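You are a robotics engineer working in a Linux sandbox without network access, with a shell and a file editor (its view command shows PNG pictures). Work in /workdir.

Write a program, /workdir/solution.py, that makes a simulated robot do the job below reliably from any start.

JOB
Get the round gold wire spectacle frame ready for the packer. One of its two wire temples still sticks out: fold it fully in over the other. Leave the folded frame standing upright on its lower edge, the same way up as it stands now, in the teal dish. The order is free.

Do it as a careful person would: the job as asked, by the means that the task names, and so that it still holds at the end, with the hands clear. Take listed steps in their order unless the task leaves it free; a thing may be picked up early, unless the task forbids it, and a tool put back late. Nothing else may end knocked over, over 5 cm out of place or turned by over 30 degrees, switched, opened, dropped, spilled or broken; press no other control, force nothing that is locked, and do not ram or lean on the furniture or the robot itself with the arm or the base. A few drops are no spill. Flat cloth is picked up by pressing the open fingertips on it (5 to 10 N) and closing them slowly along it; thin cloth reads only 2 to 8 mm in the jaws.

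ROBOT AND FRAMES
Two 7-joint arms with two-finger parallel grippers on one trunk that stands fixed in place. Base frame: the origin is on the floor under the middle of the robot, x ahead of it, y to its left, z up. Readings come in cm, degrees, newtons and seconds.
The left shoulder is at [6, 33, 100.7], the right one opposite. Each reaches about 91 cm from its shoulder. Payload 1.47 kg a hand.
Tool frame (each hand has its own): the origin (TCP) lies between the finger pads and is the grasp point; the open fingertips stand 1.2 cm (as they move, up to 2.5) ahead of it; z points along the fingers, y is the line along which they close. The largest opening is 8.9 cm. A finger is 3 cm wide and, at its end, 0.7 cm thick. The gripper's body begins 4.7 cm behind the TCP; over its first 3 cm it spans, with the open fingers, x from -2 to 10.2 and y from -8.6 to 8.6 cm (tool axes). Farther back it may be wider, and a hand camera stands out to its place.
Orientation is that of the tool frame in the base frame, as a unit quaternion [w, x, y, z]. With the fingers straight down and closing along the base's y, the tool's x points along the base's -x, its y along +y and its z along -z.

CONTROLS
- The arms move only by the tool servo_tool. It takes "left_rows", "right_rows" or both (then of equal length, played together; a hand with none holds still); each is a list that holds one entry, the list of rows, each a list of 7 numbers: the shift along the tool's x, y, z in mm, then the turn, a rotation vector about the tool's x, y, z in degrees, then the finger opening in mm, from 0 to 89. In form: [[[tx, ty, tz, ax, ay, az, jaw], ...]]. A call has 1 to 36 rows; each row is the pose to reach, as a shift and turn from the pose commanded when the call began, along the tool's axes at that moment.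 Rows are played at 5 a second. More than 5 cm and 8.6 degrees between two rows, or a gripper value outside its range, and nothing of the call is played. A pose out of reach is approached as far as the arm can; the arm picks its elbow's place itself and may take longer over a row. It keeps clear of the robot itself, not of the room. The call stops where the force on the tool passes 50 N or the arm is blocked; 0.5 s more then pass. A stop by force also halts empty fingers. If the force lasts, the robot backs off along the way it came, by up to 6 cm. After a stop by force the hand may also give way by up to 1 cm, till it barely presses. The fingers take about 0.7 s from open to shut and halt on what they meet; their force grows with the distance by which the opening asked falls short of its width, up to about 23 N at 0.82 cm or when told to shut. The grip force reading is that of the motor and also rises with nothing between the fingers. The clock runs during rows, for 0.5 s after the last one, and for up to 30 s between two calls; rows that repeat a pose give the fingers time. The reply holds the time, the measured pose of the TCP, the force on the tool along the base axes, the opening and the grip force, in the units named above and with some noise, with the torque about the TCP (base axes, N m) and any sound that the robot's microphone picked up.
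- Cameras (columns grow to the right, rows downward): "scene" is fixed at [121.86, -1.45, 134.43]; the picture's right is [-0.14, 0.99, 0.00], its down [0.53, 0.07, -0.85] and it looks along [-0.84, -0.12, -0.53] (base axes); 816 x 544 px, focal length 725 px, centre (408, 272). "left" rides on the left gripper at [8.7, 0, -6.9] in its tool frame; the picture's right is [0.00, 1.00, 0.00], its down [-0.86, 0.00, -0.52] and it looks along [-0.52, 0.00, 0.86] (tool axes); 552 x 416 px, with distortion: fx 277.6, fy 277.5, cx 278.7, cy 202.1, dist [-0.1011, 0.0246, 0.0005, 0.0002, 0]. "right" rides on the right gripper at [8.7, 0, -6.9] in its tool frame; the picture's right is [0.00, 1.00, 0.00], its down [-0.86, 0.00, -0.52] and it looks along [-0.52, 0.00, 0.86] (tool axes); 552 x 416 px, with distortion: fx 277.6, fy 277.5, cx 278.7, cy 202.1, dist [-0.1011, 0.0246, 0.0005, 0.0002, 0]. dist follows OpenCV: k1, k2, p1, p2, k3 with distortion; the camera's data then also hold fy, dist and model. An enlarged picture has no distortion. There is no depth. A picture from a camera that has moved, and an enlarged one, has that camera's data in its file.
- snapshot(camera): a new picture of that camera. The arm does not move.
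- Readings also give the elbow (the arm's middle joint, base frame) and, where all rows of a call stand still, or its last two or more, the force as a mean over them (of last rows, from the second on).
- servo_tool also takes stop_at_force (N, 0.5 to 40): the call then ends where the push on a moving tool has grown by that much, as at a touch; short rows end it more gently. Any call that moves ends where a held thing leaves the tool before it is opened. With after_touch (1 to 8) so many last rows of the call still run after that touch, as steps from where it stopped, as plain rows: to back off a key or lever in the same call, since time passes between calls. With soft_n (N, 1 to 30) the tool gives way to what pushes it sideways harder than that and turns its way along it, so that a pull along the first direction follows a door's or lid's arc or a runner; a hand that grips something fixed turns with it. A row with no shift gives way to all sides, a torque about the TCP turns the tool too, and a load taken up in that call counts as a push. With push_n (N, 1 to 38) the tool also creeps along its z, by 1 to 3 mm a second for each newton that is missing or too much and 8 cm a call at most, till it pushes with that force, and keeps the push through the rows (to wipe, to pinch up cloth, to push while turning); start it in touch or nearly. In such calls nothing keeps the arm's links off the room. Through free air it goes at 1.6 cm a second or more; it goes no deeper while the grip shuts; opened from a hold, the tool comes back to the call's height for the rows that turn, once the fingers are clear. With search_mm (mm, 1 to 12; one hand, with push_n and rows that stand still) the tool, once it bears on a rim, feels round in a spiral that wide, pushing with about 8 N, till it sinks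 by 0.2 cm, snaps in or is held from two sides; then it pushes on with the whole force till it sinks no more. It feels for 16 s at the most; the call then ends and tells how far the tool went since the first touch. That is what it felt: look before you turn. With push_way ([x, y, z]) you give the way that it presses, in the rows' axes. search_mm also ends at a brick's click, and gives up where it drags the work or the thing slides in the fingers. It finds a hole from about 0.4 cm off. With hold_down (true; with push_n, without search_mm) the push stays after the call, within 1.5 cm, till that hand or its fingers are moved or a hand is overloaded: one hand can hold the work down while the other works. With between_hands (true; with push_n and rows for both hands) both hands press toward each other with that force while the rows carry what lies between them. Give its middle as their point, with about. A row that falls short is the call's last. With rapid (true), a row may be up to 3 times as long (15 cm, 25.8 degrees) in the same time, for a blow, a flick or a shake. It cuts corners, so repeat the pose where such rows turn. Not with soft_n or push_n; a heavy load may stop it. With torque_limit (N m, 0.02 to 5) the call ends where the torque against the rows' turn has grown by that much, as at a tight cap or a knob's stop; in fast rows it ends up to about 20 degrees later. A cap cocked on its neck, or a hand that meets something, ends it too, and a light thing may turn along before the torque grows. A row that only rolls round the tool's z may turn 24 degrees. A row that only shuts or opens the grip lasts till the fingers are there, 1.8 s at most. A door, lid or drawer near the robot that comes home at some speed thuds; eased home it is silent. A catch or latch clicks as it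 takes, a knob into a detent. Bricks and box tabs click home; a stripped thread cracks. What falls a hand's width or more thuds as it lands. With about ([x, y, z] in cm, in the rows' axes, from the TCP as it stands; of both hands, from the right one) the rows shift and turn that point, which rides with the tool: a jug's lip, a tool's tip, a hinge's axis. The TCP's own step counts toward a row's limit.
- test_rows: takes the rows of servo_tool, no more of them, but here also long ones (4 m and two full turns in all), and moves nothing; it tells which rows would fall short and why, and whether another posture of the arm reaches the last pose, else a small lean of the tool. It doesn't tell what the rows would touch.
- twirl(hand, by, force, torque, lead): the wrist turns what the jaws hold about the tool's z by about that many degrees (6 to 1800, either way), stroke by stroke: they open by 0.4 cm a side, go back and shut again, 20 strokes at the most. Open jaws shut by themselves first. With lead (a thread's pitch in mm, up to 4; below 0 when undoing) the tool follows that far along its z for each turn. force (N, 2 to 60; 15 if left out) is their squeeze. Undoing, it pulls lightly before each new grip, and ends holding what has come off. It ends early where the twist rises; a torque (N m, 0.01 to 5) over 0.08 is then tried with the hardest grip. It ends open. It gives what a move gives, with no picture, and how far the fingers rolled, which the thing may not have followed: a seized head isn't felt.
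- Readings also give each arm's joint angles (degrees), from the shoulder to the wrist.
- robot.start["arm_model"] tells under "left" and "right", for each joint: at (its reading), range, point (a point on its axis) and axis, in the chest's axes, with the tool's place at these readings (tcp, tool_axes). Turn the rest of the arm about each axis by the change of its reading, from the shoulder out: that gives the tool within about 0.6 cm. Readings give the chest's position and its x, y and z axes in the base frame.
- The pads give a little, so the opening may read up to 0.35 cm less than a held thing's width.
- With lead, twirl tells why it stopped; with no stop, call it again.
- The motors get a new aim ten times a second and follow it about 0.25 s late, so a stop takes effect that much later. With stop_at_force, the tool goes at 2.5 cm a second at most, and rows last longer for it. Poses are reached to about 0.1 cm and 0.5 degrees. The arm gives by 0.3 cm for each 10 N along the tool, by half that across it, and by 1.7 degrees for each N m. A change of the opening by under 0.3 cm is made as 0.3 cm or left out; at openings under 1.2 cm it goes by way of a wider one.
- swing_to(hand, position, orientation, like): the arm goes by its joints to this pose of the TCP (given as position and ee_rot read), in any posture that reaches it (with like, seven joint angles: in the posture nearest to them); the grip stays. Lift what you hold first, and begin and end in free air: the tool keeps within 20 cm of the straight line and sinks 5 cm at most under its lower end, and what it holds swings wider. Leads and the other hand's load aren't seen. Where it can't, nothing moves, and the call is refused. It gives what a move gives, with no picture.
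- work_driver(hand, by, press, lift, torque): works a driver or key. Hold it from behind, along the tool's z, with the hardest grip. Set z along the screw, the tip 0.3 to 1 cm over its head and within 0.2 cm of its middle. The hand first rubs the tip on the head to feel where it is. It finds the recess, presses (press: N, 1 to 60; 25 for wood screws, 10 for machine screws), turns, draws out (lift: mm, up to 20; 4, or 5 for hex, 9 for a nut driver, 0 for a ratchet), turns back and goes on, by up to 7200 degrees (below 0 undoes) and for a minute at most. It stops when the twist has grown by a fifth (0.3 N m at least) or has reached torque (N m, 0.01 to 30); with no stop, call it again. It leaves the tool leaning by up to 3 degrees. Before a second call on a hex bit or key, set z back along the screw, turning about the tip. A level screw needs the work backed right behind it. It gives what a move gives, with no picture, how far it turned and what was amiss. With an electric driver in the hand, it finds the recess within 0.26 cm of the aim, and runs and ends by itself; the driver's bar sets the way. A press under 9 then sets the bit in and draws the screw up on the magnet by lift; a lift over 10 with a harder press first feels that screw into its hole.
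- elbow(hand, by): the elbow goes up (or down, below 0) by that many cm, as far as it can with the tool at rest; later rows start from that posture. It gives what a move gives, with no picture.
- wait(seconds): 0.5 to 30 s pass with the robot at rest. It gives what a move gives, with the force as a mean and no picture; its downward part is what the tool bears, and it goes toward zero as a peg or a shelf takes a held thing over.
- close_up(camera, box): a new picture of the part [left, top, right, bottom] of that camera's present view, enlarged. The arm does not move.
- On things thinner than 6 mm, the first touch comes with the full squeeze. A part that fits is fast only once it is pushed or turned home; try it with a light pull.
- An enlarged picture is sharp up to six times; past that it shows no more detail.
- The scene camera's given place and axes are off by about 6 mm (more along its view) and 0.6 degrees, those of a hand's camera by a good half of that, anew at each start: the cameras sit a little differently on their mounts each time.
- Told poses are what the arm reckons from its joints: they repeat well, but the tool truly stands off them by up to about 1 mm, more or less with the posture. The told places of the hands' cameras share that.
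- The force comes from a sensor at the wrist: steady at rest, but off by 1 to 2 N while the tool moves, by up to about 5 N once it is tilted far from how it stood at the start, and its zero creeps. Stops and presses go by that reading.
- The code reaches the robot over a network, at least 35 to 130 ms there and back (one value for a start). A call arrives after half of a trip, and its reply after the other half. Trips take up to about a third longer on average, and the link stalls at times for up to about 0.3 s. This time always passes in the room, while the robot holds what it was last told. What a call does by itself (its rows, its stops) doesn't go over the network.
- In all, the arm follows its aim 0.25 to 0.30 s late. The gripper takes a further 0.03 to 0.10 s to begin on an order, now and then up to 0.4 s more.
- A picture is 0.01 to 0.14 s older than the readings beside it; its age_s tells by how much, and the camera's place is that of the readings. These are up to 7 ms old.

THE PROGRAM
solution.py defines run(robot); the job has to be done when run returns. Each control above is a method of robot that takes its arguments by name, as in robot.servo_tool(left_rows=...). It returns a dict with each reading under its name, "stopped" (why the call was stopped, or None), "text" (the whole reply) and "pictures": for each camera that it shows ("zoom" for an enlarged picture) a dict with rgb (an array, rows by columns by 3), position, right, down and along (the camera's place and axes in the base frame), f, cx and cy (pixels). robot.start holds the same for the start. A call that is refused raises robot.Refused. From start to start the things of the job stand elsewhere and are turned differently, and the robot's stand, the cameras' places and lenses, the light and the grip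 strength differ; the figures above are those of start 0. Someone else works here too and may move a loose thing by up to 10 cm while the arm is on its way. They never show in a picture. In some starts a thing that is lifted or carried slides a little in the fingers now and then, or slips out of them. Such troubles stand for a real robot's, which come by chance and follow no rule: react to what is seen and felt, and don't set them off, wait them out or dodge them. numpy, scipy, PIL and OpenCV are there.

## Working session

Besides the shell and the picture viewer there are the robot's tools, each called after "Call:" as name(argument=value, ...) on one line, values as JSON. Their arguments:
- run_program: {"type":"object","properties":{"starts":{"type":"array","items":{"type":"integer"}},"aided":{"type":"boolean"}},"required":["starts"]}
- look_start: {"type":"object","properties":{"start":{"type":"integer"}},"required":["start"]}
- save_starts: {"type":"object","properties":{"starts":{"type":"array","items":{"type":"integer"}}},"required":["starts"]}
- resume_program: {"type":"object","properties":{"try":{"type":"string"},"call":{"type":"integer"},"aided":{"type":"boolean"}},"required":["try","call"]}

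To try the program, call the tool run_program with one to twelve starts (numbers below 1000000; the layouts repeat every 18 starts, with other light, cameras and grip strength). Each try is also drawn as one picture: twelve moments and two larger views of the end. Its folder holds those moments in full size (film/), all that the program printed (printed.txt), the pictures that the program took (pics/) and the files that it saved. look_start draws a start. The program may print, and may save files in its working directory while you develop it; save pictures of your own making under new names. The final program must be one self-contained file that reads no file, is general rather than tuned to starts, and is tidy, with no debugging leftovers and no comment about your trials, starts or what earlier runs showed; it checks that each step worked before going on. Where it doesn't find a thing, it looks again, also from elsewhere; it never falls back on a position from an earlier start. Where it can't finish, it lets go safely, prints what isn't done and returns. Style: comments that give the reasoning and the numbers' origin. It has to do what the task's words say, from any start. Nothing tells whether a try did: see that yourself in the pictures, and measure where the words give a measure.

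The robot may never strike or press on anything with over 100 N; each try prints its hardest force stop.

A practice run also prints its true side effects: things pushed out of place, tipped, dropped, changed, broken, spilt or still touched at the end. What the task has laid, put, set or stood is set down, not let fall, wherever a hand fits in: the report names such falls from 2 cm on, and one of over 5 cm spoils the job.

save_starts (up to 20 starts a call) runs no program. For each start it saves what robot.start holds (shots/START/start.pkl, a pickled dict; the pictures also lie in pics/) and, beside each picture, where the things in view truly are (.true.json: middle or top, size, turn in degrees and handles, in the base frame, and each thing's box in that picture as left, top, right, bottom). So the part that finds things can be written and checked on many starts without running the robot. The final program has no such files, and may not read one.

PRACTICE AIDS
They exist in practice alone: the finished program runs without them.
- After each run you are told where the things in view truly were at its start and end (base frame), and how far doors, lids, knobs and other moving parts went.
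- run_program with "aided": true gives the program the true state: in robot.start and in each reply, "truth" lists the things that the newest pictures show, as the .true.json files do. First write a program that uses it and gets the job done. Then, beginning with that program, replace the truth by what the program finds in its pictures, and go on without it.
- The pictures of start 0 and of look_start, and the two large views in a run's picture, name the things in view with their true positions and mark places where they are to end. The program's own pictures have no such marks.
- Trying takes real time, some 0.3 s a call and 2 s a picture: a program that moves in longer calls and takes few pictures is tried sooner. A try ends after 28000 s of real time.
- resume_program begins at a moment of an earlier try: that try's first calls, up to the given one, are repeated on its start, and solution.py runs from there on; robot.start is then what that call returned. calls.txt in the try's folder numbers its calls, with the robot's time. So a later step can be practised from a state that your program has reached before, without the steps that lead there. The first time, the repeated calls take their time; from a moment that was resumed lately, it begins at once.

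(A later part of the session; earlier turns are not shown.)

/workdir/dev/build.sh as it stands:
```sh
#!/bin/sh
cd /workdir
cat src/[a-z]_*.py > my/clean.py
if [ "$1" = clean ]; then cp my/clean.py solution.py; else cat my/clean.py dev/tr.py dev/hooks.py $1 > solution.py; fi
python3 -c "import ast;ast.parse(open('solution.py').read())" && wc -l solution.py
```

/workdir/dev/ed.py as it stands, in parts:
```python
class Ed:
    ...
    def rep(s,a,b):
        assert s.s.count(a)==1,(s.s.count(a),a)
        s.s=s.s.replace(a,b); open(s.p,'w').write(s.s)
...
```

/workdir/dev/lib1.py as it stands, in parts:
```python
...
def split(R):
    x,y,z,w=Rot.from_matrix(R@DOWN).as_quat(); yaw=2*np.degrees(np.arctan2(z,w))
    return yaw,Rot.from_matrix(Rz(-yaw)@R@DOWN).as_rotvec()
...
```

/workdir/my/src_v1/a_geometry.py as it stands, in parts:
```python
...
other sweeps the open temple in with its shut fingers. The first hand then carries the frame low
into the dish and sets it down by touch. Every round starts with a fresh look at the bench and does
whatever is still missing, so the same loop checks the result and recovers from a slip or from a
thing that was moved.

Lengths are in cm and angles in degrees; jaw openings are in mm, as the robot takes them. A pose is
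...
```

```bash
cd /workdir; cat src/f_job.py
```

```text
# ----------------------------------------------------------------------------------------- the job

ROUNDS = 12
FOLDED = SHUT + 3       # the pictures give the temple's angle to about a degree
UPRIGHT = 12            # folded, the frame leans back a few degrees onto the tips of its temples


def survey_pose(side, elsewhere=0):
    """High over the bench's front, looking inwards along it, with the hand leaning outwards."""
    outward, y = OUTWARD[side], {"left": 32, "right": -48}[side]
    aside = np.array([(0, 0, 0), (-7, -8, 0), (4, 8, -3), (-4, 12, 2)][elsewhere % 4]) * [1, outward, 1]
    return looking([52, y, 122] + aside, [57, y - 25 * outward, 80], -outward * Y)


def rest_pose(side):
    """Out of the other arm's way, with the bench still in view."""
    return shift([-13, 6 * OUTWARD[side], 0]) @ survey_pose(side)


def middle_of(frame):
    return carried(frame.pose, wire_points(frame.angle)).mean(0)


def still_to_do(frame, dish):
    in_dish = (outside_dish(dish, carried(frame.pose, wire_points(frame.angle))).max() < 0
               and abs(frame.pose[2, 3] - dish[2, 3] - DISH_FLOOR) < 2)
    return [fault for fault, fine in (("the temple is not folded in", frame.angle < FOLDED),
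                                      ("the frame is not in the dish", in_dish),
                                      ("the frame is not upright", tilt_of(frame.pose) < UPRIGHT)) if not fine]


class Job:
    def __init__(self, robot):
        self.rig = Rig(robot)
        self.failures = (Setback, robot.Refused)
        self.bench = self.planner = None
        self.fit = None         # the latest fit of the free frame, which also knows the cameras' errors
        self.grasp = None       # while the frame is held: how, and its temple's angle
        self.angle = OPEN
        self.setbacks = 0
        self.missing = ["the frame and the dish were not found"]

    def run(self):
        for rounds_left in range(ROUNDS, -1, -1):
            try:
                views = self.survey()
                self.missing = still_to_do(self.fit.frame, self.bench.dish)
                if not self.missing:
                    print("Done: the folded frame stands upright in the dish.")
                    return
                if rounds_left:
                    self.work(views)
            except self.failures as setback:
                print(f"Setback: {setback}")
                self.let_go()
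                self.setbacks += 1
        print("Not done: " + "; ".join(self.missing) + ".")

    def work(self, views):
        self.look_closer(views)
        plan = self.choose(self.plans(self.fit.frame), taking=True)
        planned_top = self.bench.top
        self.take(plan)
        stops = shift((self.bench.top - planned_top) * Z) @ plan.stops
        if plan.taker:
            self.hand_over(stops, plan.taker)
            self.bring_over_bench()
        else:
            self.carry(stops)
            if plan.folds:
                self.follow_dish()
                if outside_dish(self.bench.dish, carried(stops[-1], SWEPT)).min() < 0.5:
                    raise Setback("the dish has been moved into the temple's way")
                self.lower(stops[-1])
                self.fold()
            if plan.folds or outside_dish(self.bench.dish, stops[-1][:3, 3]) < 0:
                self.bring_over_dish()
        self.lower(self.held().pose)
        self.release()

    def plans(self, frame):
        if abs(tilt_of(frame.pose) - 90) < 30:
            yield from islice(self.planner.handovers(frame), 15)
        yield from self.planner.plans(frame, frame.angle < FOLDED)

    # ----- looking

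    def survey(self):
        """Find the dish, map the bench and find the frame; from other places after a setback."""
        rig = self.rig
        for side in SHOULDER:
            self.travel(side, survey_pose(side, self.setbacks))
        views = [rig.picture(camera) for camera in CAMERA_ERROR]
        dish = find_dish(views)
        if dish is not None:
            self.set_bench(Bench(views, dish))
            for place in likely_places(views, self.bench):
                sights = rig.sights(views, place, 14)
                if len(sights) > 1:
                    self.fit = search_frame(sights, place)
                    if self.fit.is_good():
                        return views
        raise Setback("the dish is not in view" if dish is None else "the frame is not in view")

    def set_bench(self, bench):
        self.bench, self.planner = bench, Planner(bench, self.setbacks)

    def look_closer(self, views):
        """One more view, from nearer and turned a quarter round: it fills in the map around the
        frame, and tells the camera's mounting error from the frame's place."""
        place = middle_of(self.fit.frame)
        side = "left" if place[1] > 5 else "right"
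        eye = [max(place[0] - 14, 48), place[1] + 5 * OUTWARD[side], self.bench.top + 34]
        self.travel(OTHER[side], rest_pose(OTHER[side]))
        self.travel(side, looking(eye, place - 4 * X, X))
        view = self.rig.picture(side)
        self.confirm(view)
        dish = find_dish(views + [view], self.bench.top_under(self.fit.frame))
        self.set_bench(Bench(views + [view], self.bench.dish if dish is None else dish))
        self.bench.forget(self.fit.frame)

    def confirm(self, view):
        """Add a view of the free frame to its fit. All views must agree, or it has been moved."""
        before = self.fit.frame
        sights = self.rig.sights([view], middle_of(before), 12)
        self.fit = Fit(self.fit.sights + sights, before).settle()
        # A low view also shows the yellow tape on the floor, so much may stay unexplained in it.
        if (not sights or not self.fit.agrees(sights[0], (0.55, 0.25)) or not self.fit.is_good()
                or np.linalg.norm(middle_of(self.fit.frame) - middle_of(before)) > 1.5):
            raise Setback("the frame is not where it was seen")

    def follow_dish(self):
        dish = find_dish([self.rig.picture(camera) for camera in CAMERA_ERROR], self.bench.top)
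        if dish is not None:
            self.bench.put_dish(dish)

    def held(self):
        """The frame in the hand, by the latest knowledge of how it sits there."""
        if not self.rig.holds(self.grasp.side):
            raise Setback("the frame is not in the fingers")
        return Frame(self.rig.tool(self.grasp.side) @ inverse(self.grasp.tool), self.angle)

    def look_at_held(self):
        """See how the frame sits in the fingers now, in case it slid, and how its temple stands.
        Returns whether the pictures told."""
        rig, expected = self.rig, self.held()
        sights = rig.sights([rig.picture(camera) for camera in CAMERA_ERROR], middle_of(expected), 12)
        fit = Fit(sights, expected, self.fit).settle()
        # The fingers hide up to half of the wire, and far-off yellow things show up between them.
        seen = fit.is_good((0.4, 0.5)) and np.linalg.norm(fit.frame.pose[:3, 3] - expected.pose[:3, 3]) < 3
        if seen:
            self.grasp = self.grasp._replace(tool=inverse(fit.frame.pose) @ rig.tool(self.grasp.side))
            self.angle = fit.frame.angle
        return seen

    # ----- moving

    def aloft(self, pose):
        """The nearest pose in the free air over the bench's front edge, or before it."""
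        x, y, z = pose[:3, 3]
        if not self.bench:
            return pose
        return moved_to(pose, [min(x, np.polyval(self.bench.edge, y) + 5), y, max(z, self.bench.top + 20)])

    def travel(self, side, goal):
        """Bring an empty hand, opened wide, to a pose in free air: straight if that is clear, else
        by way of the air over the bench's front edge."""
        rig, start = self.rig, self.rig.tool(side)
        if is_near(start, goal):
            return
        leave, arrive = self.aloft(start), self.aloft(goal)
        for stops in ([goal], [arrive, goal], [leave, goal], [leave, arrive, goal]):
            if not self.bench or self.planner.passes_over(through(side, [start] + stops, BRISK)):
                break
        rig.opening[side] = WIDE
        for stop in stops:
            if rig.play(side, rig.way_to(side, stop, BRISK)):
                raise Setback(f"the {side} hand has met something")
            if not is_near(rig.tool(side), stop):
                break
        if rig.is_twisted(side) or not is_near(rig.tool(side), goal):
            rig.play(side, rig.way_to(side, self.aloft(rig.tool(side)), BRISK))
            rig.swing(side, arrive)
            rig.go(side, goal, BRISK)

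    def reaches(self, plan, taking):
        """Whether the robot's own check of its reach lets a plan through."""
        side, stops = plan.grasp.side, plan.stops @ plan.grasp.tool
        stops = [self.rig.tool(side), *[backed_off(stops[0])] * taking, *stops]
        return self.rig.reaches(side, through(side, stops, BRISK))

    def choose(self, plans, taking=False):
        for plan in islice(plans, 25):
            if self.reaches(plan, taking):
                return plan
        raise Setback("no clear way to move the frame was found")

    def take(self, plan):
        """Take the free frame, after a last look from just before it."""
        side = plan.grasp.side
        self.travel(OTHER[side], rest_pose(OTHER[side]))
        self.travel(side, backed_off(self.fit.frame.pose @ plan.grasp.tool))
        if not self.reaches(plan, taking=False):
            raise Setback("the arm cannot go on from the posture that it has come in")
        self.confirm(self.rig.picture(side))
        self.bench.top = self.bench.top_under(self.fit.frame)
        self.grip(self.fit.frame, plan.grasp, from_floor=bool(plan.taker))

    def grip(self, frame, grasp, from_floor=False):
        rig, side, tool = self.rig, grasp.side, frame.pose @ grasp.tool
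        rig.opening[side] = grasp.opening
        rig.go(side, backed_off(tool), STEADY)
        rig.go(side, tool, STEADY, stop_at_force=5)
        if from_floor and rig.feel(side, rig.way_to(side, shift(-1.3 * Z) @ tool, CREEP)):
            rig.go(side, shift(0.15 * Z) @ rig.tool(side), STEADY)      # the tips advance as they close
        # The frame weighs a few grams: closing slowly lets it slide to the middle, not topple.
        stopped = rig.move_jaws(side, [*np.arange(grasp.opening - 4, grasp.opening - 19, -4), 0])
        if stopped or not rig.holds(side):
            raise Setback("the fingers missed the frame")
        self.grasp, self.angle = grasp._replace(tool=inverse(frame.pose) @ rig.tool(side)), frame.angle

    def hand_over(self, stops, taker):
        """Tip the frame up by its rim and pass it on. Failing that, put it back as it lay."""
        rig, giver = self.rig, self.grasp.side
        way_back = stops[1::-1] @ self.grasp.tool
        try:
            self.carry(stops)
            self.travel(taker.side, backed_off(self.held().pose @ taker.tool))
            self.look_at_held()
            self.grip(self.held(), taker)
        except self.failures:
            self.withdraw(taker.side)
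            if rig.holds(giver):
                rig.play(giver, through(giver, [rig.tool(giver), *way_back], STEADY), stop_at_force=5)
                self.release()
            raise
        rig.move_jaws(giver, [RIM_OPENING])
        rig.go(giver, backed_off(rig.tool(giver)), STEADY)
        self.look_at_held()

    def carry(self, stops):
        grasp = self.grasp
        if len(stops) > 1:
            stops = [self.rig.tool(grasp.side), *(stops[1:] @ grasp.tool)]
            self.rig.follow(grasp.side, through(grasp.side, stops, STEADY, pivot(grasp)))
            self.look_at_held()

    def lower(self, over):
        """Level the frame and let it down under this pose until it is felt to touch."""
        rig, side = self.rig, self.grasp.side
        spot = levelled(over)
        floor = self.bench.top + max(self.bench.around(spot[:3, 3], 0)[0], 0)
        high = min(floor + 1.3, self.held().pose[2, 3])
        above, below = (moved_to(spot, [*spot[:2, 3], z]) @ self.grasp.tool for z in (high, floor - 1.6))
        rig.go(side, above, STEADY, stop_at_force=5)
        touched = rig.feel(side, rig.way_to(side, below, CREEP))
        self.held()
        if not touched:
            raise Setback("the frame found nothing to stand on")

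    def fold(self):
        """Sweep the temple in with the other hand, until it is felt and seen to be at its stop."""
        rig, holder, pusher = self.rig, self.grasp.side, OTHER[self.grasp.side]
        costs = self.planner.push_costs(self.grasp, self.held().pose[None])[:, 0]
        push = self.grasp.pushes[costs.argmin()]
        rig.go(holder, shift(HOVER * Z) @ rig.tool(holder), STEADY)
        self.travel(pusher, backed_off(self.held().pose @ pushing(push, [self.angle + 15])[0]))
        self.look_at_held()
        for _ in range(3):
            # The hinge turns with next to no force, so the first resistance is its stop. The creep
            # covers what the frame's and the fingers' places may be off by.
            pose = self.held().pose
            sweep = pose @ pushing(push, np.arange(max(self.angle + 15, SHUT + 20), SHUT + 12, -4))
            rig.move_jaws(pusher, [0])
            rig.go(pusher, backed_off(sweep[0]), BRISK)
            rig.go(pusher, sweep[0], STEADY, stop_at_force=5)
            if not rig.play(pusher, sweep, stop_at_force=4):
                rig.feel(pusher, pose @ pushing(push, np.arange(SHUT + 12, SHUT - 12, -1.2)))
            clear = shift(0.7 * pose[:3, 1]) @ rig.tool(pusher)
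            rig.go(pusher, clear, STEADY)
            rig.go(pusher, backed_off(clear), STEADY)
            rig.move_jaws(pusher, [WIDE])
            if not self.look_at_held():
                self.angle = SHUT       # unseen for now; the survey at the end checks it
            if self.angle < FOLDED - 1:
                self.travel(pusher, rest_pose(pusher))
                return
        raise Setback("the temple does not fold in fully")

    def bring_over_dish(self):
        """Carry the frame over the middle of the dish, following the dish if it has been moved."""
        for _ in range(3):
            self.follow_dish()
            frame = self.held()
            if outside_dish(self.bench.dish, carried(frame.pose, wire_points(SHUT))).max() < -1.0:
                return
            self.carry(self.choose(self.planner.ranked(frame, [self.planner.into_dish(frame, self.grasp)])).stops)
        raise Setback("the frame did not get over the dish")

    def bring_over_bench(self):
        side = OTHER[self.grasp.side]
        self.travel(side, rest_pose(side))
        frame = self.held()
        self.carry(self.choose(self.planner.ranked(frame, [self.planner.onto_bench(frame, self.grasp)])).stops)

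    def release(self):
        """Open just enough, since one finger may sit between the temples, and draw back."""
        rig, side = self.rig, self.grasp.side
        self.grasp = None
        rig.move_jaws(side, [max(14, 10 * rig.width(side) + 4)])
        rig.go(side, backed_off(rig.tool(side)), (0.7, 4.0))

    def withdraw(self, side):
        """Draw a hand that is not holding the frame back along its fingers, if it is down at work."""
        rig = self.rig
        if self.bench and rig.tool(side)[2, 3] < self.bench.top + 20:
            with suppress(*self.failures):
                if rig.holds(side):
                    rig.move_jaws(side, [10 * rig.width(side) + 4])
                rig.go(side, backed_off(rig.tool(side)), STEADY)

    def let_go(self):
        """After a setback: draw empty hands back, and set down what is held on the bare bench."""
        holder = self.grasp.side if self.grasp and self.rig.holds(self.grasp.side) else None
        for side in SHOULDER:
            if side != holder:
                self.withdraw(side)
        if holder:
            for step in (self.bring_over_bench, lambda: self.lower(self.held().pose), self.release):
                with suppress(*self.failures):
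                    step()
        self.grasp = None


def run(robot):
    Job(robot).run()
```

```bash
cd /workdir; dev/edit <<'EOF'
from ed import Ed
e=Ed('a_geometry.py')
e.rep('''into the dish and sets it down by touch. Every round starts with a fresh look at the bench and does
whatever is still missing, so the same loop checks the result and recovers from a slip or from a
thing that was moved.
''','''into the dish and sets it down by touch. A frame that lies flat is first stood up, by passing it from
hand to hand. Every round starts with a fresh look at the bench and does whatever is still missing,
so the same loop checks the result and recovers from a slip or from a thing that was moved.
''')
EOF
cat dev/ed.py; dev/build.sh clean; head -12 solution.py; awk '{ if (length($0)>118) print FILENAME": "FNR": "length($0) }' solution.py; python3 -m pyflakes solution.py 2>&1 | head
python3 - <<'EOF'
import ast,re,collections
src=open('/workdir/solution.py').read()
t=ast.parse(src)
names=set()
for n in ast.walk(t):
    if isinstance(n,(ast.FunctionDef,ast.ClassDef)): names.add(n.name)
    elif isinstance(n,ast.Name) and isinstance(n.ctx,ast.Store): names.add(n.id)
    elif isinstance(n,ast.Attribute) and isinstance(n.ctx,ast.Store): names.add(n.attr)
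    elif isinstance(n,ast.arg): names.add(n.arg)
    elif isinstance(n,ast.alias): names.add((n.asname or n.name).split('.')[0])
code=re.sub(r'#.*','',src)
for k in sorted(names):
    c=len(re.findall(r'\b'+re.escape(k)+r'\b',code))
    if c<2: print('unused',k)
print(re.findall(r'(?i)\b(open\(|pickle|truth|trial|start \d|earlier run|debug)\b',src))
EOF
```

```text
class Ed:
    def __init__(s,p): s.p='/workdir/src/'+p if '/' not in p else p; s.s=open(s.p).read()
    def rep(s,a,b):
        assert s.s.count(a)==1,(s.s.count(a),a)
        s.s=s.s.replace(a,b); open(s.p,'w').write(s.s)
    def between(s,a,b,new):
        i=s.s.index(a); j=s.s.index(b,i) if b else len(s.s); s.s=s.s[:i]+new+s.s[j:]; open(s.p,'w').write(s.s)
1306 solution.py
"""Fold the open temple of a wire spectacle frame and stand the frame upright in the teal dish.

One hand pinches the lens on the folded side and holds the frame just clear of the bench while the
other sweeps the open temple in with its shut fingers. The first hand then carries the frame low
into the dish and sets it down by touch. A frame that lies flat is first stood up, by passing it from
hand to hand. Every round starts with a fresh look at the bench and does whatever is still missing,
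so the same loop checks the result and recovers from a slip or from a thing that was moved.

Lengths are in cm and angles in degrees; jaw openings are in mm, as the robot takes them. A pose is
a 4 x 4 matrix in the base frame; most helpers also take stacks of them.
"""
from collections import namedtuple
python3.13: No module named pyflakes
[]
```

Call:
run_program(starts=[408,427,446,465,484,503,549,568,541])

```text
start 408: the program ran to its end; ended at 114 s after 87 calls; force stops 0; side effects: none; picture: runs/023_start408/film.png
truly, at the start (base frame, cm): left temple middle [78.9, -7.1, 82.4], turned to 90.0 degrees (shut 8.0, open 90.0); round spectacle frame middle [83.1, -17.3, 82.2], turned 59.0 degrees; washed dish middle [68.0, 7.0, 81.1], turned 0.0 degrees; parts scale tare button middle [78.3, 15.5, 84.5], slid to -0.0 (shut 0.0, open 0.4)
truly, at the end (base frame, cm): left temple middle [65.1, 5.7, 82.8], turned to 8.0 degrees (shut 8.0, open 90.0); round spectacle frame middle [67.4, 6.3, 82.6], turned 59.0 degrees; washed dish middle [68.0, 7.0, 81.1], turned 0.0 degrees; glasses case lid middle [66.0, -45.0, 84.8], turned to -0.0 degrees (shut 0.0, open 100.0); glasses case middle [66.0, -45.0, 81.4], turned -90.0 degrees; parts scale power switch middle [78.2, 35.0, 83.5], turned to -0.0 degrees (shut 0.0, open 20.0); right temple middle [67.9, 8.1, 82.8], turned to 0.0 degrees (shut 0.0, open 90.0); parts scale tare button middle [78.3, 15.5, 84.5], slid to -0.0 (shut 0.0, open 0.4)
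truly, parts that move: left temple turns from 8 (shut) to 90 (open) degrees: 90 at the start, 8 to 90 on the way, 8 at the end; parts scale tare button slides from 0 (shut) to 4 (open) mm: -0 at the start, -0 to -0 on the way, -0 at the end; parts scale power switch turns from 0 (shut) to 20 (open) degrees: -0 at the start, -0 to -0 on the way, -0 at the end; glasses case lid turns from 0 (shut) to 100 (open) degrees: -0 at the start, -0 to -0 on the way, -0 at the end; right temple turns from 0 (shut) to 90 (open) degrees: 0 at the start, 0 to 0 on the way, 0 at the end; bar code reader power switch turns from 0 (shut) to 20 (open) degrees: -0 at the start, -0 to -0 on the way, -0 at the end; label printer power switch turns from 0 (shut) to 20 (open) degrees: -0 at the start, -0 to -0 on the way, -0 at the end; packing bench left drawer slides from 0 (shut) to 340 (open) mm: 0 at the start, 0 to 0 on the way, 0 at the end
Done: the folded frame stands upright in the dish.

start 427: the program ran to its end; ended at 115 s after 86 calls; force stops 0; side effects: none; picture: runs/023_start427/film.png
truly, at the start (base frame, cm): left temple middle [62.5, 1.6, 82.4], turned to 90.0 degrees (shut 8.0, open 90.0); round spectacle frame middle [71.3, -5.0, 82.2], turned 90.0 degrees; washed dish middle [68.0, 22.0, 81.1], turned 0.0 degrees; glasses case lid middle [66.0, -30.0, 84.8], turned to -0.0 degrees (shut 0.0, open 100.0); glasses case middle [66.0, -30.0, 81.4], turned -90.0 degrees; right temple middle [70.8, -3.2, 82.4], turned to 0.0 degrees (shut 0.0, open 90.0); parts scale tare button middle [78.3, 30.5, 84.5], slid to -0.0 (shut 0.0, open 0.4)
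truly, at the end (base frame, cm): left temple middle [65.4, 22.6, 82.8], turned to 8.0 degrees (shut 8.0, open 90.0); round spectacle frame middle [67.6, 23.3, 82.6], turned 62.0 degrees; washed dish middle [68.0, 22.0, 81.1], turned 0.0 degrees; right temple middle [68.1, 25.1, 82.8], turned to 0.0 degrees (shut 0.0, open 90.0); glasses case lid middle [66.0, -30.0, 84.8], turned to -0.0 degrees (shut 0.0, open 100.0); glasses case middle [66.0, -30.0, 81.4], turned -90.0 degrees; parts scale tare button middle [78.3, 30.5, 84.5], slid to -0.0 (shut 0.0, open 0.4); parts scale power switch middle [78.2, 50.0, 83.5], turned to -0.0 degrees (shut 0.0, open 20.0)
truly, parts that move: left temple turns from 8 (shut) to 90 (open) degrees: 90 at the start, 8 to 90 on the way, 8 at the end; glasses case lid turns from 0 (shut) to 100 (open) degrees: -0 at the start, -0 to -0 on the way, -0 at the end; right temple turns from 0 (shut) to 90 (open) degrees: 0 at the start, 0 to 0 on the way, 0 at the end; parts scale tare button slides from 0 (shut) to 4 (open) mm: -0 at the start, -0 to -0 on the way, -0 at the end; parts scale power switch turns from 0 (shut) to 20 (open) degrees: -0 at the start, -0 to -0 on the way, -0 at the end; label printer power switch turns from 0 (shut) to 20 (open) degrees: -0 at the start, -0 to -0 on the way, -0 at the end; bar code reader power switch turns from 0 (shut) to 20 (open) degrees: -0 at the start, -0 to -0 on the way, -0 at the end; packing bench left drawer slides from 0 (shut) to 340 (open) mm: 0 at the start, 0 to 0 on the way, 0 at the end
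Done: the folded frame stands upright in the dish.

start 446: the program ran to its end; ended at 120 s after 88 calls; force stops 0; side effects: none; picture: runs/023_start446/film.png
truly, at the start (base frame, cm): left temple middle [49.4, -2.8, 82.2], turned to 90.0 degrees (shut 8.0, open 90.0); round spectacle frame middle [57.6, -10.2, 82.2], turned 84.0 degrees; washed dish middle [58.0, 12.0, 81.1], turned 0.0 degrees; glasses case lid middle [56.0, -40.0, 84.8], turned to -0.0 degrees (shut 0.0, open 100.0); glasses case middle [56.0, -40.0, 81.4], turned -90.0 degrees; right temple middle [57.3, -8.4, 82.4], turned to 0.0 degrees (shut 0.0, open 90.0); parts scale tare button middle [68.3, 20.5, 84.5], slid to -0.0 (shut 0.0, open 0.4)
truly, at the end (base frame, cm): left temple middle [55.5, 11.1, 82.8], turned to 8.0 degrees (shut 8.0, open 90.0); round spectacle frame middle [57.8, 11.7, 82.6], turned 58.0 degrees; washed dish middle [58.0, 12.0, 81.1], turned 0.0 degrees; glasses case lid middle [56.0, -40.0, 84.8], turned to -0.0 degrees (shut 0.0, open 100.0); glasses case middle [56.0, -40.0, 81.4], turned -90.0 degrees; parts scale tare button middle [68.3, 20.5, 84.5], slid to -0.0 (shut 0.0, open 0.4); parts scale power switch middle [68.2, 40.0, 83.5], turned to -0.0 degrees (shut 0.0, open 20.0); right temple middle [58.3, 13.4, 82.8], turned to 0.0 degrees (shut 0.0, open 90.0); label printer power switch middle [80.2, -57.2, 84.1], turned to -0.0 degrees (shut 0.0, open 20.0); parts scale pan middle [87.0, 30.0, 88.8], slid to -0.0 (shut -0.1, open 1.2)
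truly, parts that move: left temple turns from 8 (shut) to 90 (open) degrees: 90 at the start, 8 to 90 on the way, 8 at the end; glasses case lid turns from 0 (shut) to 100 (open) degrees: -0 at the start, -0 to -0 on the way, -0 at the end; right temple turns from 0 (shut) to 90 (open) degrees: 0 at the start, 0 to 0 on the way, 0 at the end; parts scale tare button slides from 0 (shut) to 4 (open) mm: -0 at the start, -0 to -0 on the way, -0 at the end; parts scale pan slides from -1 (shut) to 12 (open) mm: -0 at the start, -0 to -0 on the way, -0 at the end; label printer power switch turns from 0 (shut) to 20 (open) degrees: -0 at the start, -0 to -0 on the way, -0 at the end; parts scale power switch turns from 0 (shut) to 20 (open) degrees: -0 at the start, -0 to -0 on the way, -0 at the end; bar code reader power switch turns from 0 (shut) to 20 (open) degrees: -0 at the start, -0 to -0 on the way, -0 at the end
Done: the folded frame stands upright in the dish.

start 465: the program ran to its end; ended at 163 s after 123 calls; force stops 0; side effects: none; picture: runs/023_start465/film.png
truly, at the start (base frame, cm): left temple middle [65.8, -35.2, 82.4], turned to 90.0 degrees (shut 8.0, open 90.0); round spectacle frame middle [74.9, -29.0, 82.2], turned 161.0 degrees; washed dish middle [68.0, 2.0, 81.1], turned 0.0 degrees; glasses case lid middle [66.0, -50.0, 84.8], turned to -0.0 degrees (shut 0.0, open 100.0); parts scale tare button middle [78.3, 10.5, 84.5], slid to -0.0 (shut 0.0, open 0.4); glasses case middle [66.0, -50.0, 81.4], turned -90.0 degrees; right temple middle [73.0, -28.8, 82.4], turned to 0.0 degrees (shut 0.0, open 90.0); white inner box middle [64.0, 5.8, 64.8], turned -90.0 degrees
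truly, at the end (base frame, cm): left temple middle [67.4, 3.5, 82.8], turned to 8.0 degrees (shut 8.0, open 90.0); round spectacle frame middle [66.2, 1.5, 82.6], turned -78.0 degrees; washed dish middle [68.0, 2.0, 81.1], turned 0.0 degrees; glasses case lid middle [66.0, -50.0, 84.8], turned to -0.0 degrees (shut 0.0, open 100.0); glasses case middle [66.0, -50.0, 81.4], turned -90.0 degrees; parts scale power switch middle [78.2, 30.0, 83.5], turned to -0.0 degrees (shut 0.0, open 20.0); parts scale tare button middle [78.3, 10.5, 84.5], slid to -0.0 (shut 0.0, open 0.4); right temple middle [67.0, -0.2, 82.8], turned to 0.0 degrees (shut 0.0, open 90.0)
truly, parts that move: left temple turns from 8 (shut) to 90 (open) degrees: 90 at the start, 8 to 90 on the way, 8 at the end; glasses case lid turns from 0 (shut) to 100 (open) degrees: -0 at the start, -0 to -0 on the way, -0 at the end; parts scale tare button slides from 0 (shut) to 4 (open) mm: -0 at the start, -0 to -0 on the way, -0 at the end; right temple turns from 0 (shut) to 90 (open) degrees: 0 at the start, 0 to 0 on the way, 0 at the end; parts scale power switch turns from 0 (shut) to 20 (open) degrees: -0 at the start, -0 to -0 on the way, -0 at the end; bar code reader power switch turns from 0 (shut) to 20 (open) degrees: -0 at the start, -0 to -0 on the way, -0 at the end; label printer power switch turns from 0 (shut) to 20 (open) degrees: -0 at the start, -0 to -0 on the way, -0 at the end; packing bench left drawer slides from 0 (shut) to 340 (open) mm: 0 at the start, 0 to 0 on the way, 0 at the end
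Done: the folded frame stands upright in the dish.

start 484: the program ran to its end; ended at 157 s after 117 calls; force stops 0; side effects: none; picture: runs/023_start484/film.png
truly, at the start (base frame, cm): left temple middle [69.5, -10.6, 82.4], turned to 90.0 degrees (shut 8.0, open 90.0); round spectacle frame middle [76.2, -1.8, 82.2], turned 179.0 degrees; washed dish middle [73.0, 22.0, 81.1], turned 0.0 degrees; glasses case lid middle [71.0, -30.0, 84.8], turned to -0.0 degrees (shut 0.0, open 100.0); glasses case middle [71.0, -30.0, 81.4], turned -90.0 degrees; right temple middle [74.4, -2.2, 82.4], turned to 0.0 degrees (shut 0.0, open 90.0)
truly, at the end (base frame, cm): left temple middle [72.5, 23.5, 82.8], turned to 8.0 degrees (shut 8.0, open 90.0); round spectacle frame middle [71.1, 21.6, 82.6], turned -81.0 degrees; washed dish middle [73.0, 22.0, 81.1], turned 0.0 degrees; right temple middle [71.9, 19.9, 82.8], turned to 0.0 degrees (shut 0.0, open 90.0); glasses case lid middle [71.0, -30.0, 84.8], turned to -0.0 degrees (shut 0.0, open 100.0); glasses case middle [71.0, -30.0, 81.4], turned -90.0 degrees; parts scale tare button middle [83.3, 30.5, 84.5], slid to -0.0 (shut 0.0, open 0.4)
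truly, parts that move: left temple turns from 8 (shut) to 90 (open) degrees: 90 at the start, 8 to 90 on the way, 8 at the end; glasses case lid turns from 0 (shut) to 100 (open) degrees: -0 at the start, -0 to -0 on the way, -0 at the end; right temple turns from 0 (shut) to 90 (open) degrees: 0 at the start, 0 to 0 on the way, 0 at the end; parts scale tare button slides from 0 (shut) to 4 (open) mm: -0 at the start, -0 to -0 on the way, -0 at the end; packing bench left drawer slides from 0 (shut) to 340 (open) mm: 0 at the start, 0 to 0 on the way, 0 at the end; bar code reader power switch turns from 0 (shut) to 20 (open) degrees: -0 at the start, -0 to -0 on the way, -0 at the end; parts scale power switch turns from 0 (shut) to 20 (open) degrees: -0 at the start, -0 to -0 on the way, -0 at the end; parts scale pan slides from -1 (shut) to 12 (open) mm: -0 at the start, -0 to -0 on the way, -0 at the end
Done: the folded frame stands upright in the dish.

start 503: the program ran to its end; ended at 202 s after 143 calls; force stops 0; side effects: none; picture: runs/023_start503/film.png
truly, at the start (base frame, cm): left temple middle [52.0, -19.6, 72.0], turned to 90.0 degrees (shut 8.0, open 90.0); round spectacle frame middle [58.6, -22.1, 80.5], turned 142.0 degrees; washed dish middle [68.0, 7.0, 81.1], turned 0.0 degrees; right temple middle [57.0, -21.2, 80.1], turned to -0.0 degrees (shut 0.0, open 90.0); glasses case lid middle [66.0, -45.0, 84.8], turned to -0.0 degrees (shut 0.0, open 100.0)
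truly, at the end (base frame, cm): left temple middle [69.9, 10.2, 82.8], turned to 8.1 degrees (shut 8.0, open 90.0); round spectacle frame middle [68.6, 8.3, 82.6], turned -79.0 degrees; washed dish middle [68.0, 7.0, 81.1], turned 0.0 degrees; glasses case lid middle [66.0, -45.0, 84.8], turned to -0.0 degrees (shut 0.0, open 100.0); glasses case middle [66.0, -45.0, 81.4], turned -90.0 degrees; parts scale power switch middle [78.2, 35.0, 83.5], turned to -0.0 degrees (shut 0.0, open 20.0); parts scale tare button middle [78.3, 15.5, 84.5], slid to -0.0 (shut 0.0, open 0.4); right temple middle [69.4, 6.6, 82.8], turned to 0.0 degrees (shut 0.0, open 90.0)
truly, parts that move: left temple turns from 8 (shut) to 90 (open) degrees: 90 at the start, 8 to 90 on the way, 8.1 at the end; right temple turns from 0 (shut) to 90 (open) degrees: -0 at the start, -0 to 0.6 on the way, 0 at the end; glasses case lid turns from 0 (shut) to 100 (open) degrees: -0 at the start, -0 to -0 on the way, -0 at the end; parts scale power switch turns from 0 (shut) to 20 (open) degrees: -0 at the start, -0 to -0 on the way, -0 at the end; parts scale tare button slides from 0 (shut) to 4 (open) mm: -0 at the start, -0 to -0 on the way, -0 at the end; bar code reader power switch turns from 0 (shut) to 20 (open) degrees: -0 at the start, -0 to -0 on the way, -0 at the end; packing bench left drawer slides from 0 (shut) to 340 (open) mm: 0 at the start, 0 to 0 on the way, 0 at the end; parts scale pan slides from -1 (shut) to 12 (open) mm: -0 at the start, -0 to -0 on the way, -0 at the end
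Done: the folded frame stands upright in the dish.

start 549: the program ran to its end; ended at 142 s after 108 calls; force stops 0; side effects: none; picture: runs/023_start549/film.png
truly, at the start (base frame, cm): left temple middle [81.3, -44.9, 82.4], turned to 90.0 degrees (shut 8.0, open 90.0); round spectacle frame middle [81.3, -33.9, 82.2], turned -144.0 degrees; washed dish middle [73.0, 12.0, 81.1], turned 0.0 degrees
truly, at the end (base frame, cm): left temple middle [74.3, 14.3, 82.8], turned to 8.0 degrees (shut 8.0, open 90.0); round spectacle frame middle [73.3, 12.1, 82.6], turned -69.0 degrees; washed dish middle [73.0, 12.0, 81.1], turned 0.0 degrees; glasses case lid middle [71.0, -40.0, 84.8], turned to -0.0 degrees (shut 0.0, open 100.0); glasses case middle [71.0, -40.0, 81.4], turned -90.0 degrees; right temple middle [74.4, 10.6, 82.8], turned to 0.0 degrees (shut 0.0, open 90.0); parts scale tare button middle [83.3, 20.5, 84.5], slid to -0.0 (shut 0.0, open 0.4); parts scale power switch middle [83.2, 40.0, 83.5], turned to -0.0 degrees (shut 0.0, open 20.0)
truly, parts that move: left temple turns from 8 (shut) to 90 (open) degrees: 90 at the start, 8 to 90 on the way, 8 at the end; parts scale tare button slides from 0 (shut) to 4 (open) mm: -0 at the start, -0 to -0 on the way, -0 at the end; parts scale power switch turns from 0 (shut) to 20 (open) degrees: -0 at the start, -0 to -0 on the way, -0 at the end; glasses case lid turns from 0 (shut) to 100 (open) degrees: -0 at the start, -0 to -0 on the way, -0 at the end; right temple turns from 0 (shut) to 90 (open) degrees: 0 at the start, 0 to 0 on the way, 0 at the end; label printer power switch turns from 0 (shut) to 20 (open) degrees: -0 at the start, -0 to -0 on the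 way, -0 at the end; bar code reader power switch turns from 0 (shut) to 20 (open) degrees: -0 at the start, -0 to -0 on the way, -0 at the end; label printer lid turns from 0 (shut) to 98 (open) degrees: -0 at the start, -0 to -0 on the way, -0 at the end
Done: the folded frame stands upright in the dish.

start 568: the program ran to its end; ended at 157 s after 120 calls; force stops 0; side effects: none; picture: runs/023_start568/film.png
truly, at the start (base frame, cm): left temple middle [79.8, -48.2, 82.4], turned to 90.0 degrees (shut 8.0, open 90.0); round spectacle frame middle [75.7, -38.0, 82.2], turned -121.0 degrees; washed dish middle [68.0, 7.0, 81.1], turned 0.0 degrees; glasses case lid middle [66.0, -45.0, 84.8], turned to -0.0 degrees (shut 0.0, open 100.0); glasses case middle [66.0, -45.0, 81.4], turned -90.0 degrees; right temple middle [75.2, -39.7, 82.4], turned to 0.0 degrees (shut 0.0, open 90.0); parts scale tare button middle [78.3, 15.5, 84.5], slid to -0.0 (shut 0.0, open 0.4)
truly, at the end (base frame, cm): left temple middle [68.4, 9.6, 82.8], turned to 8.0 degrees (shut 8.0, open 90.0); round spectacle frame middle [67.1, 7.6, 82.6], turned -81.0 degrees; washed dish middle [68.0, 7.0, 81.1], turned 0.0 degrees; glasses case lid middle [65.9, -45.0, 84.8], turned to -0.0 degrees (shut 0.0, open 100.0); glasses case middle [65.9, -45.0, 81.4], turned -89.0 degrees; parts scale power switch middle [78.1, 35.0, 83.5], turned to -0.0 degrees (shut 0.0, open 20.0); parts scale tare button middle [78.3, 15.5, 84.5], slid to -0.0 (shut 0.0, open 0.4); right temple middle [67.8, 6.0, 82.8], turned to 0.0 degrees (shut 0.0, open 90.0)
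truly, parts that move: left temple turns from 8 (shut) to 90 (open) degrees: 90 at the start, 8 to 90 on the way, 8 at the end; glasses case lid turns from 0 (shut) to 100 (open) degrees: -0 at the start, -0 to -0 on the way, -0 at the end; right temple turns from 0 (shut) to 90 (open) degrees: 0 at the start, 0 to 0 on the way, 0 at the end; parts scale tare button slides from 0 (shut) to 4 (open) mm: -0 at the start, -0 to -0 on the way, -0 at the end; parts scale power switch turns from 0 (shut) to 20 (open) degrees: -0 at the start, -0 to -0 on the way, -0 at the end; label printer power switch turns from 0 (shut) to 20 (open) degrees: -0 at the start, -0 to -0 on the way, -0 at the end; bar code reader power switch turns from 0 (shut) to 20 (open) degrees: -0 at the start, -0 to -0 on the way, -0 at the end; packing bench left drawer slides from 0 (shut) to 340 (open) mm: 0 at the start, 0 to 0 on the way, 0 at the end
Done: the folded frame stands upright in the dish.

start 541: the program ran to its end; ended at 191 s after 149 calls; force stops 0; side effects: none; picture: runs/023_start541/film.png
truly, at the start (base frame, cm): left temple middle [62.3, -11.6, 82.3], turned to 90.0 degrees (shut 8.0, open 90.0); round spectacle frame middle [71.8, -6.1, 82.2], turned 157.0 degrees; washed dish middle [73.0, 12.0, 81.1], turned 0.0 degrees; right temple middle [70.0, -5.8, 82.4], turned to 0.0 degrees (shut 0.0, open 90.0); parts scale tare button middle [83.3, 20.5, 84.5], slid to -0.0 (shut 0.0, open 0.4); white inner box middle [69.0, 15.8, 64.8], turned -90.0 degrees
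truly, at the end (base frame, cm): left temple middle [72.8, 14.1, 82.8], turned to 8.0 degrees (shut 8.0, open 90.0); round spectacle frame middle [71.4, 12.1, 82.6], turned -80.0 degrees; washed dish middle [73.0, 12.0, 81.1], turned 0.0 degrees; glasses case lid middle [71.0, -40.0, 84.8], turned to -0.0 degrees (shut 0.0, open 100.0); glasses case middle [71.0, -40.0, 81.4], turned -90.0 degrees; right temple middle [72.2, 10.5, 82.8], turned to 0.0 degrees (shut 0.0, open 90.0); parts scale tare button middle [83.3, 20.5, 84.5], slid to -0.0 (shut 0.0, open 0.4); parts scale power switch middle [83.1, 40.0, 83.5], turned to -0.0 degrees (shut 0.0, open 20.0)
truly, parts that move: left temple turns from 8 (shut) to 90 (open) degrees: 90 at the start, 8 to 90 on the way, 8 at the end; right temple turns from 0 (shut) to 90 (open) degrees: 0 at the start, 0 to 0 on the way, 0 at the end; parts scale tare button slides from 0 (shut) to 4 (open) mm: -0 at the start, -0 to -0 on the way, -0 at the end; parts scale power switch turns from 0 (shut) to 20 (open) degrees: -0 at the start, -0 to -0 on the way, -0 at the end; glasses case lid turns from 0 (shut) to 100 (open) degrees: -0 at the start, -0 to -0 on the way, -0 at the end; packing bench left drawer slides from 0 (shut) to 340 (open) mm: 0 at the start, 0 to 0 on the way, 0 at the end; bar code reader power switch turns from 0 (shut) to 20 (open) degrees: -0 at the start, -0 to -0 on the way, -0 at the end; parts scale pan slides from -1 (shut) to 12 (open) mm: -0 at the start, -0 to -0 on the way, -0 at the end
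Done: the folded frame stands upright in the dish.
```

View /workdir/runs/023_start568/film.png

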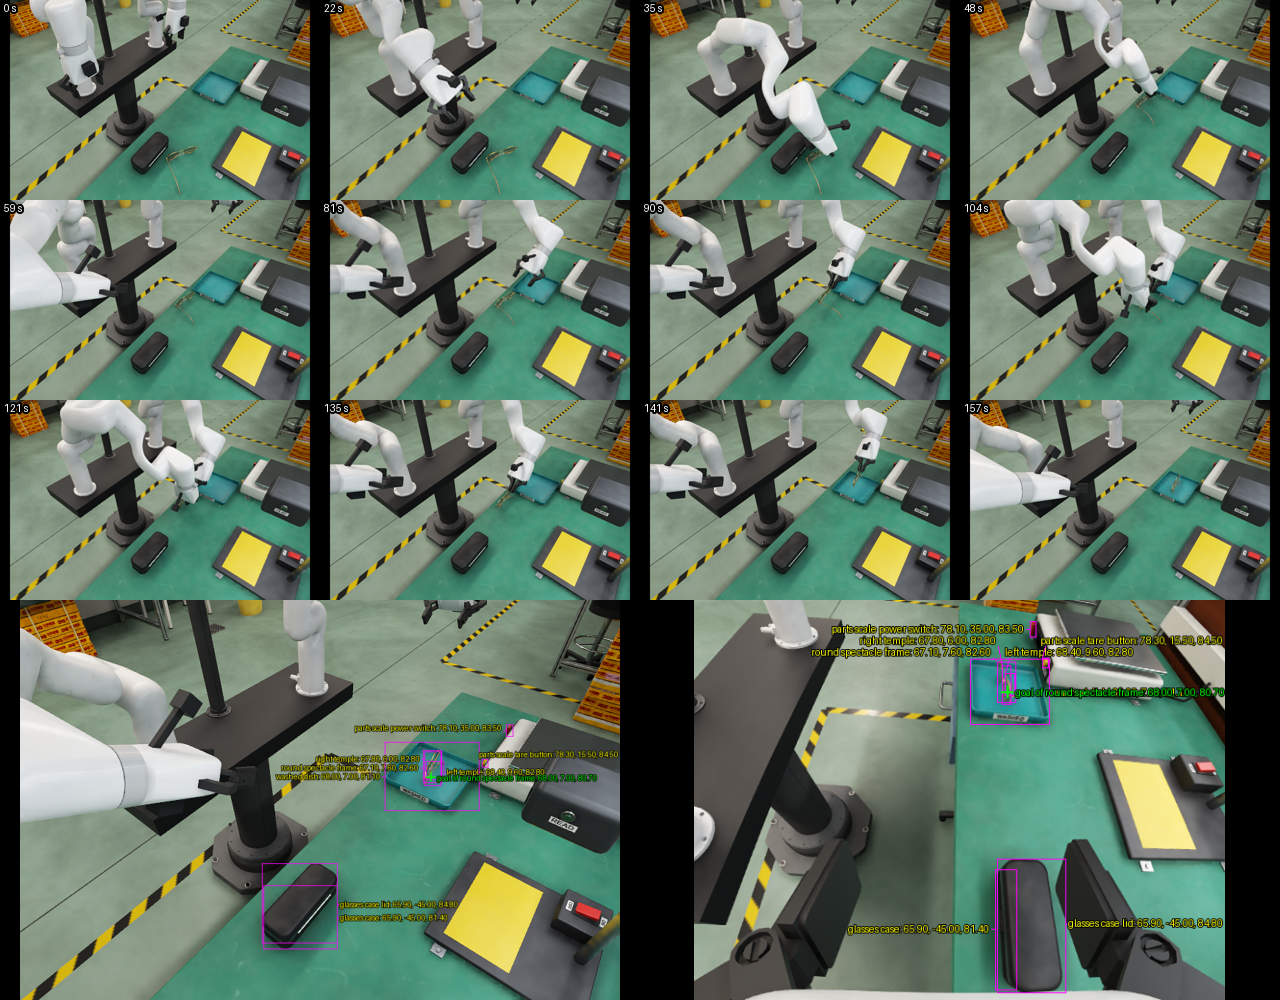

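```bash
cd /workdir/runs/023_start568; ls . film pics | head -120; cut -c1-170 calls.txt | head -130
```

```text
.:
calls.txt
film
film.png
pics
printed.txt
solution.py

film:
00_0s.png
01_22s.png
02_35s.png
03_48s.png
04_59s.png
05_81s.png
06_90s.png
07_104s.png
08_121s.png
09_135s.png
10_141s.png
11_157s.png

pics:
000_left.json
000_left.png
000_right.json
000_right.png
000_scene.json
000_scene.png
005_left.json
005_left.png
006_right.json
006_right.png
007_scene.json
007_scene.png
008_zoom.json
008_zoom.png
009_zoom.json
009_zoom.png
010_zoom.json
010_zoom.png
014_right.json
014_right.png
015_zoom.json
015_zoom.png
020_right.json
020_right.png
021_zoom.json
021_zoom.png
028_left.json
028_left.png
029_right.json
029_right.png
030_scene.json
030_scene.png
031_zoom.json
031_zoom.png
032_zoom.json
032_zoom.png
033_zoom.json
033_zoom.png
045_left.json
045_left.png
046_right.json
046_right.png
047_scene.json
047_scene.png
048_zoom.json
048_zoom.png
049_zoom.json
049_zoom.png
050_zoom.json
050_zoom.png
054_right.json
054_right.png
055_zoom.json
055_zoom.png
062_left.json
062_left.png
063_zoom.json
063_zoom.png
069_left.json
069_left.png
070_right.json
070_right.png
071_scene.json
071_scene.png
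072_zoom.json
072_zoom.png
073_zoom.json
073_zoom.png
074_zoom.json
074_zoom.png
075_left.json
075_left.png
076_right.json
076_right.png
077_scene.json
077_scene.png
085_left.json
085_left.png
086_right.json
086_right.png
087_scene.json
087_scene.png
088_zoom.json
088_zoom.png
089_zoom.json
089_zoom.png
090_zoom.json
090_zoom.png
101_left.json
101_left.png
102_right.json
102_right.png
103_scene.json
103_scene.png
104_zoom.json
104_zoom.png
105_zoom.json
1 4.8 s servo_tool
2 12.4 s servo_tool
3 15.4 s servo_tool
4 15.5 s snapshot
5 15.6 s snapshot
6 15.6 s snapshot
7 16.0 s close_up
8 16.1 s close_up
9 16.1 s close_up
10 18.2 s servo_tool
11 22.4 s servo_tool
12 22.5 s snapshot
13 22.6 s close_up
14 25.1 s test_rows
15 28.3 s servo_tool
16 28.4 s test_rows
17 28.5 s snapshot
18 28.5 s close_up
19 29.6 s servo_tool
20 33.2 s servo_tool
21 35.2 s servo_tool
22 42.0 s servo_tool
23 42.0 s snapshot
24 42.1 s snapshot
25 42.2 s snapshot
26 42.3 s close_up
27 42.4 s close_up
28 42.5 s close_up
29 44.5 s servo_tool
30 47.6 s servo_tool
31 48.8 s servo_tool
32 51.7 s servo_tool
33 52.7 s servo_tool
34 54.5 s servo_tool
35 55.5 s servo_tool
36 58.4 s servo_tool
37 58.5 s snapshot
38 58.5 s snapshot
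39 58.6 s snapshot
40 59.0 s close_up
41 59.0 s close_up
42 59.1 s close_up
43 61.5 s servo_tool
44 65.6 s servo_tool
45 65.7 s snapshot
46 65.8 s close_up
47 73.0 s test_rows
48 77.2 s servo_tool
49 80.8 s servo_tool
50 80.8 s test_rows
51 80.9 s snapshot
52 81.0 s close_up
53 82.0 s servo_tool
54 85.6 s servo_tool
55 87.6 s servo_tool
56 90.2 s servo_tool
57 90.2 s snapshot
58 90.3 s snapshot
59 90.4 s snapshot
60 90.5 s close_up
61 90.6 s close_up
62 90.6 s close_up
63 90.8 s snapshot
64 90.8 s snapshot
65 90.9 s snapshot
66 92.8 s servo_tool
67 95.7 s servo_tool
68 96.7 s servo_tool
69 104.4 s servo_tool
70 105.6 s servo_tool
71 105.6 s snapshot
72 105.7 s snapshot
73 105.8 s snapshot
74 105.8 s close_up
75 105.9 s close_up
76 106.0 s close_up
77 107.7 s servo_tool
78 108.6 s servo_tool
79 112.2 s servo_tool
80 117.4 s servo_tool
81 121.1 s servo_tool
82 122.1 s servo_tool
83 124.1 s servo_tool
84 125.7 s servo_tool
85 125.7 s snapshot
86 125.8 s snapshot
87 125.8 s snapshot
88 125.9 s close_up
89 126.0 s close_up
90 126.1 s close_up
91 133.7 s servo_tool
92 134.9 s servo_tool
93 135.0 s snapshot
94 135.0 s snapshot
95 135.1 s snapshot
96 135.3 s test_rows
97 140.6 s servo_tool
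98 140.6 s snapshot
99 140.7 s snapshot
100 140.8 s snapshot
101 140.8 s close_up
102 140.9 s close_up
103 141.0 s close_up
104 141.1 s snapshot
105 141.2 s snapshot
106 141.2 s snapshot
107 143.1 s servo_tool
108 146.3 s servo_tool
109 147.5 s servo_tool
110 150.2 s servo_tool
111 151.6 s servo_tool
112 153.4 s servo_tool
113 154.4 s servo_tool
114 156.2 s servo_tool
115 156.4 s snapshot
116 156.5 s snapshot
117 156.5 s snapshot
118 156.9 s close_up
119 156.9 s close_up
120 157.0 s close_up
```

```bash
cd /workdir; python3 - <<'EOF'
import cv2,numpy as np,glob
fs=sorted(glob.glob('runs/023_start568/film/*.png'))
ims=[cv2.imread(f) for f in fs]
print(ims[0].shape)
h,w=ims[0].shape[:2]
box=(int(.35*w),int(.55*h),int(.72*w),h)
cr=[cv2.resize(i[box[1]:box[3],box[0]:box[2]],None,fx=2,fy=2,interpolation=cv2.INTER_CUBIC) for i in ims]
d=lambda a,b: np.clip(4*cv2.absdiff(cr[a],cr[b]).astype(int),0,255).astype(np.uint8)
out=np.vstack([np.hstack([cr[1],cr[2],cr[3]]),np.hstack([d(0,1),d(1,3),d(3,11)])])
cv2.imwrite('my/case568.png',out);print(out.shape)
EOF
```

```text
(400, 640, 3)
(720, 1416, 3)
```

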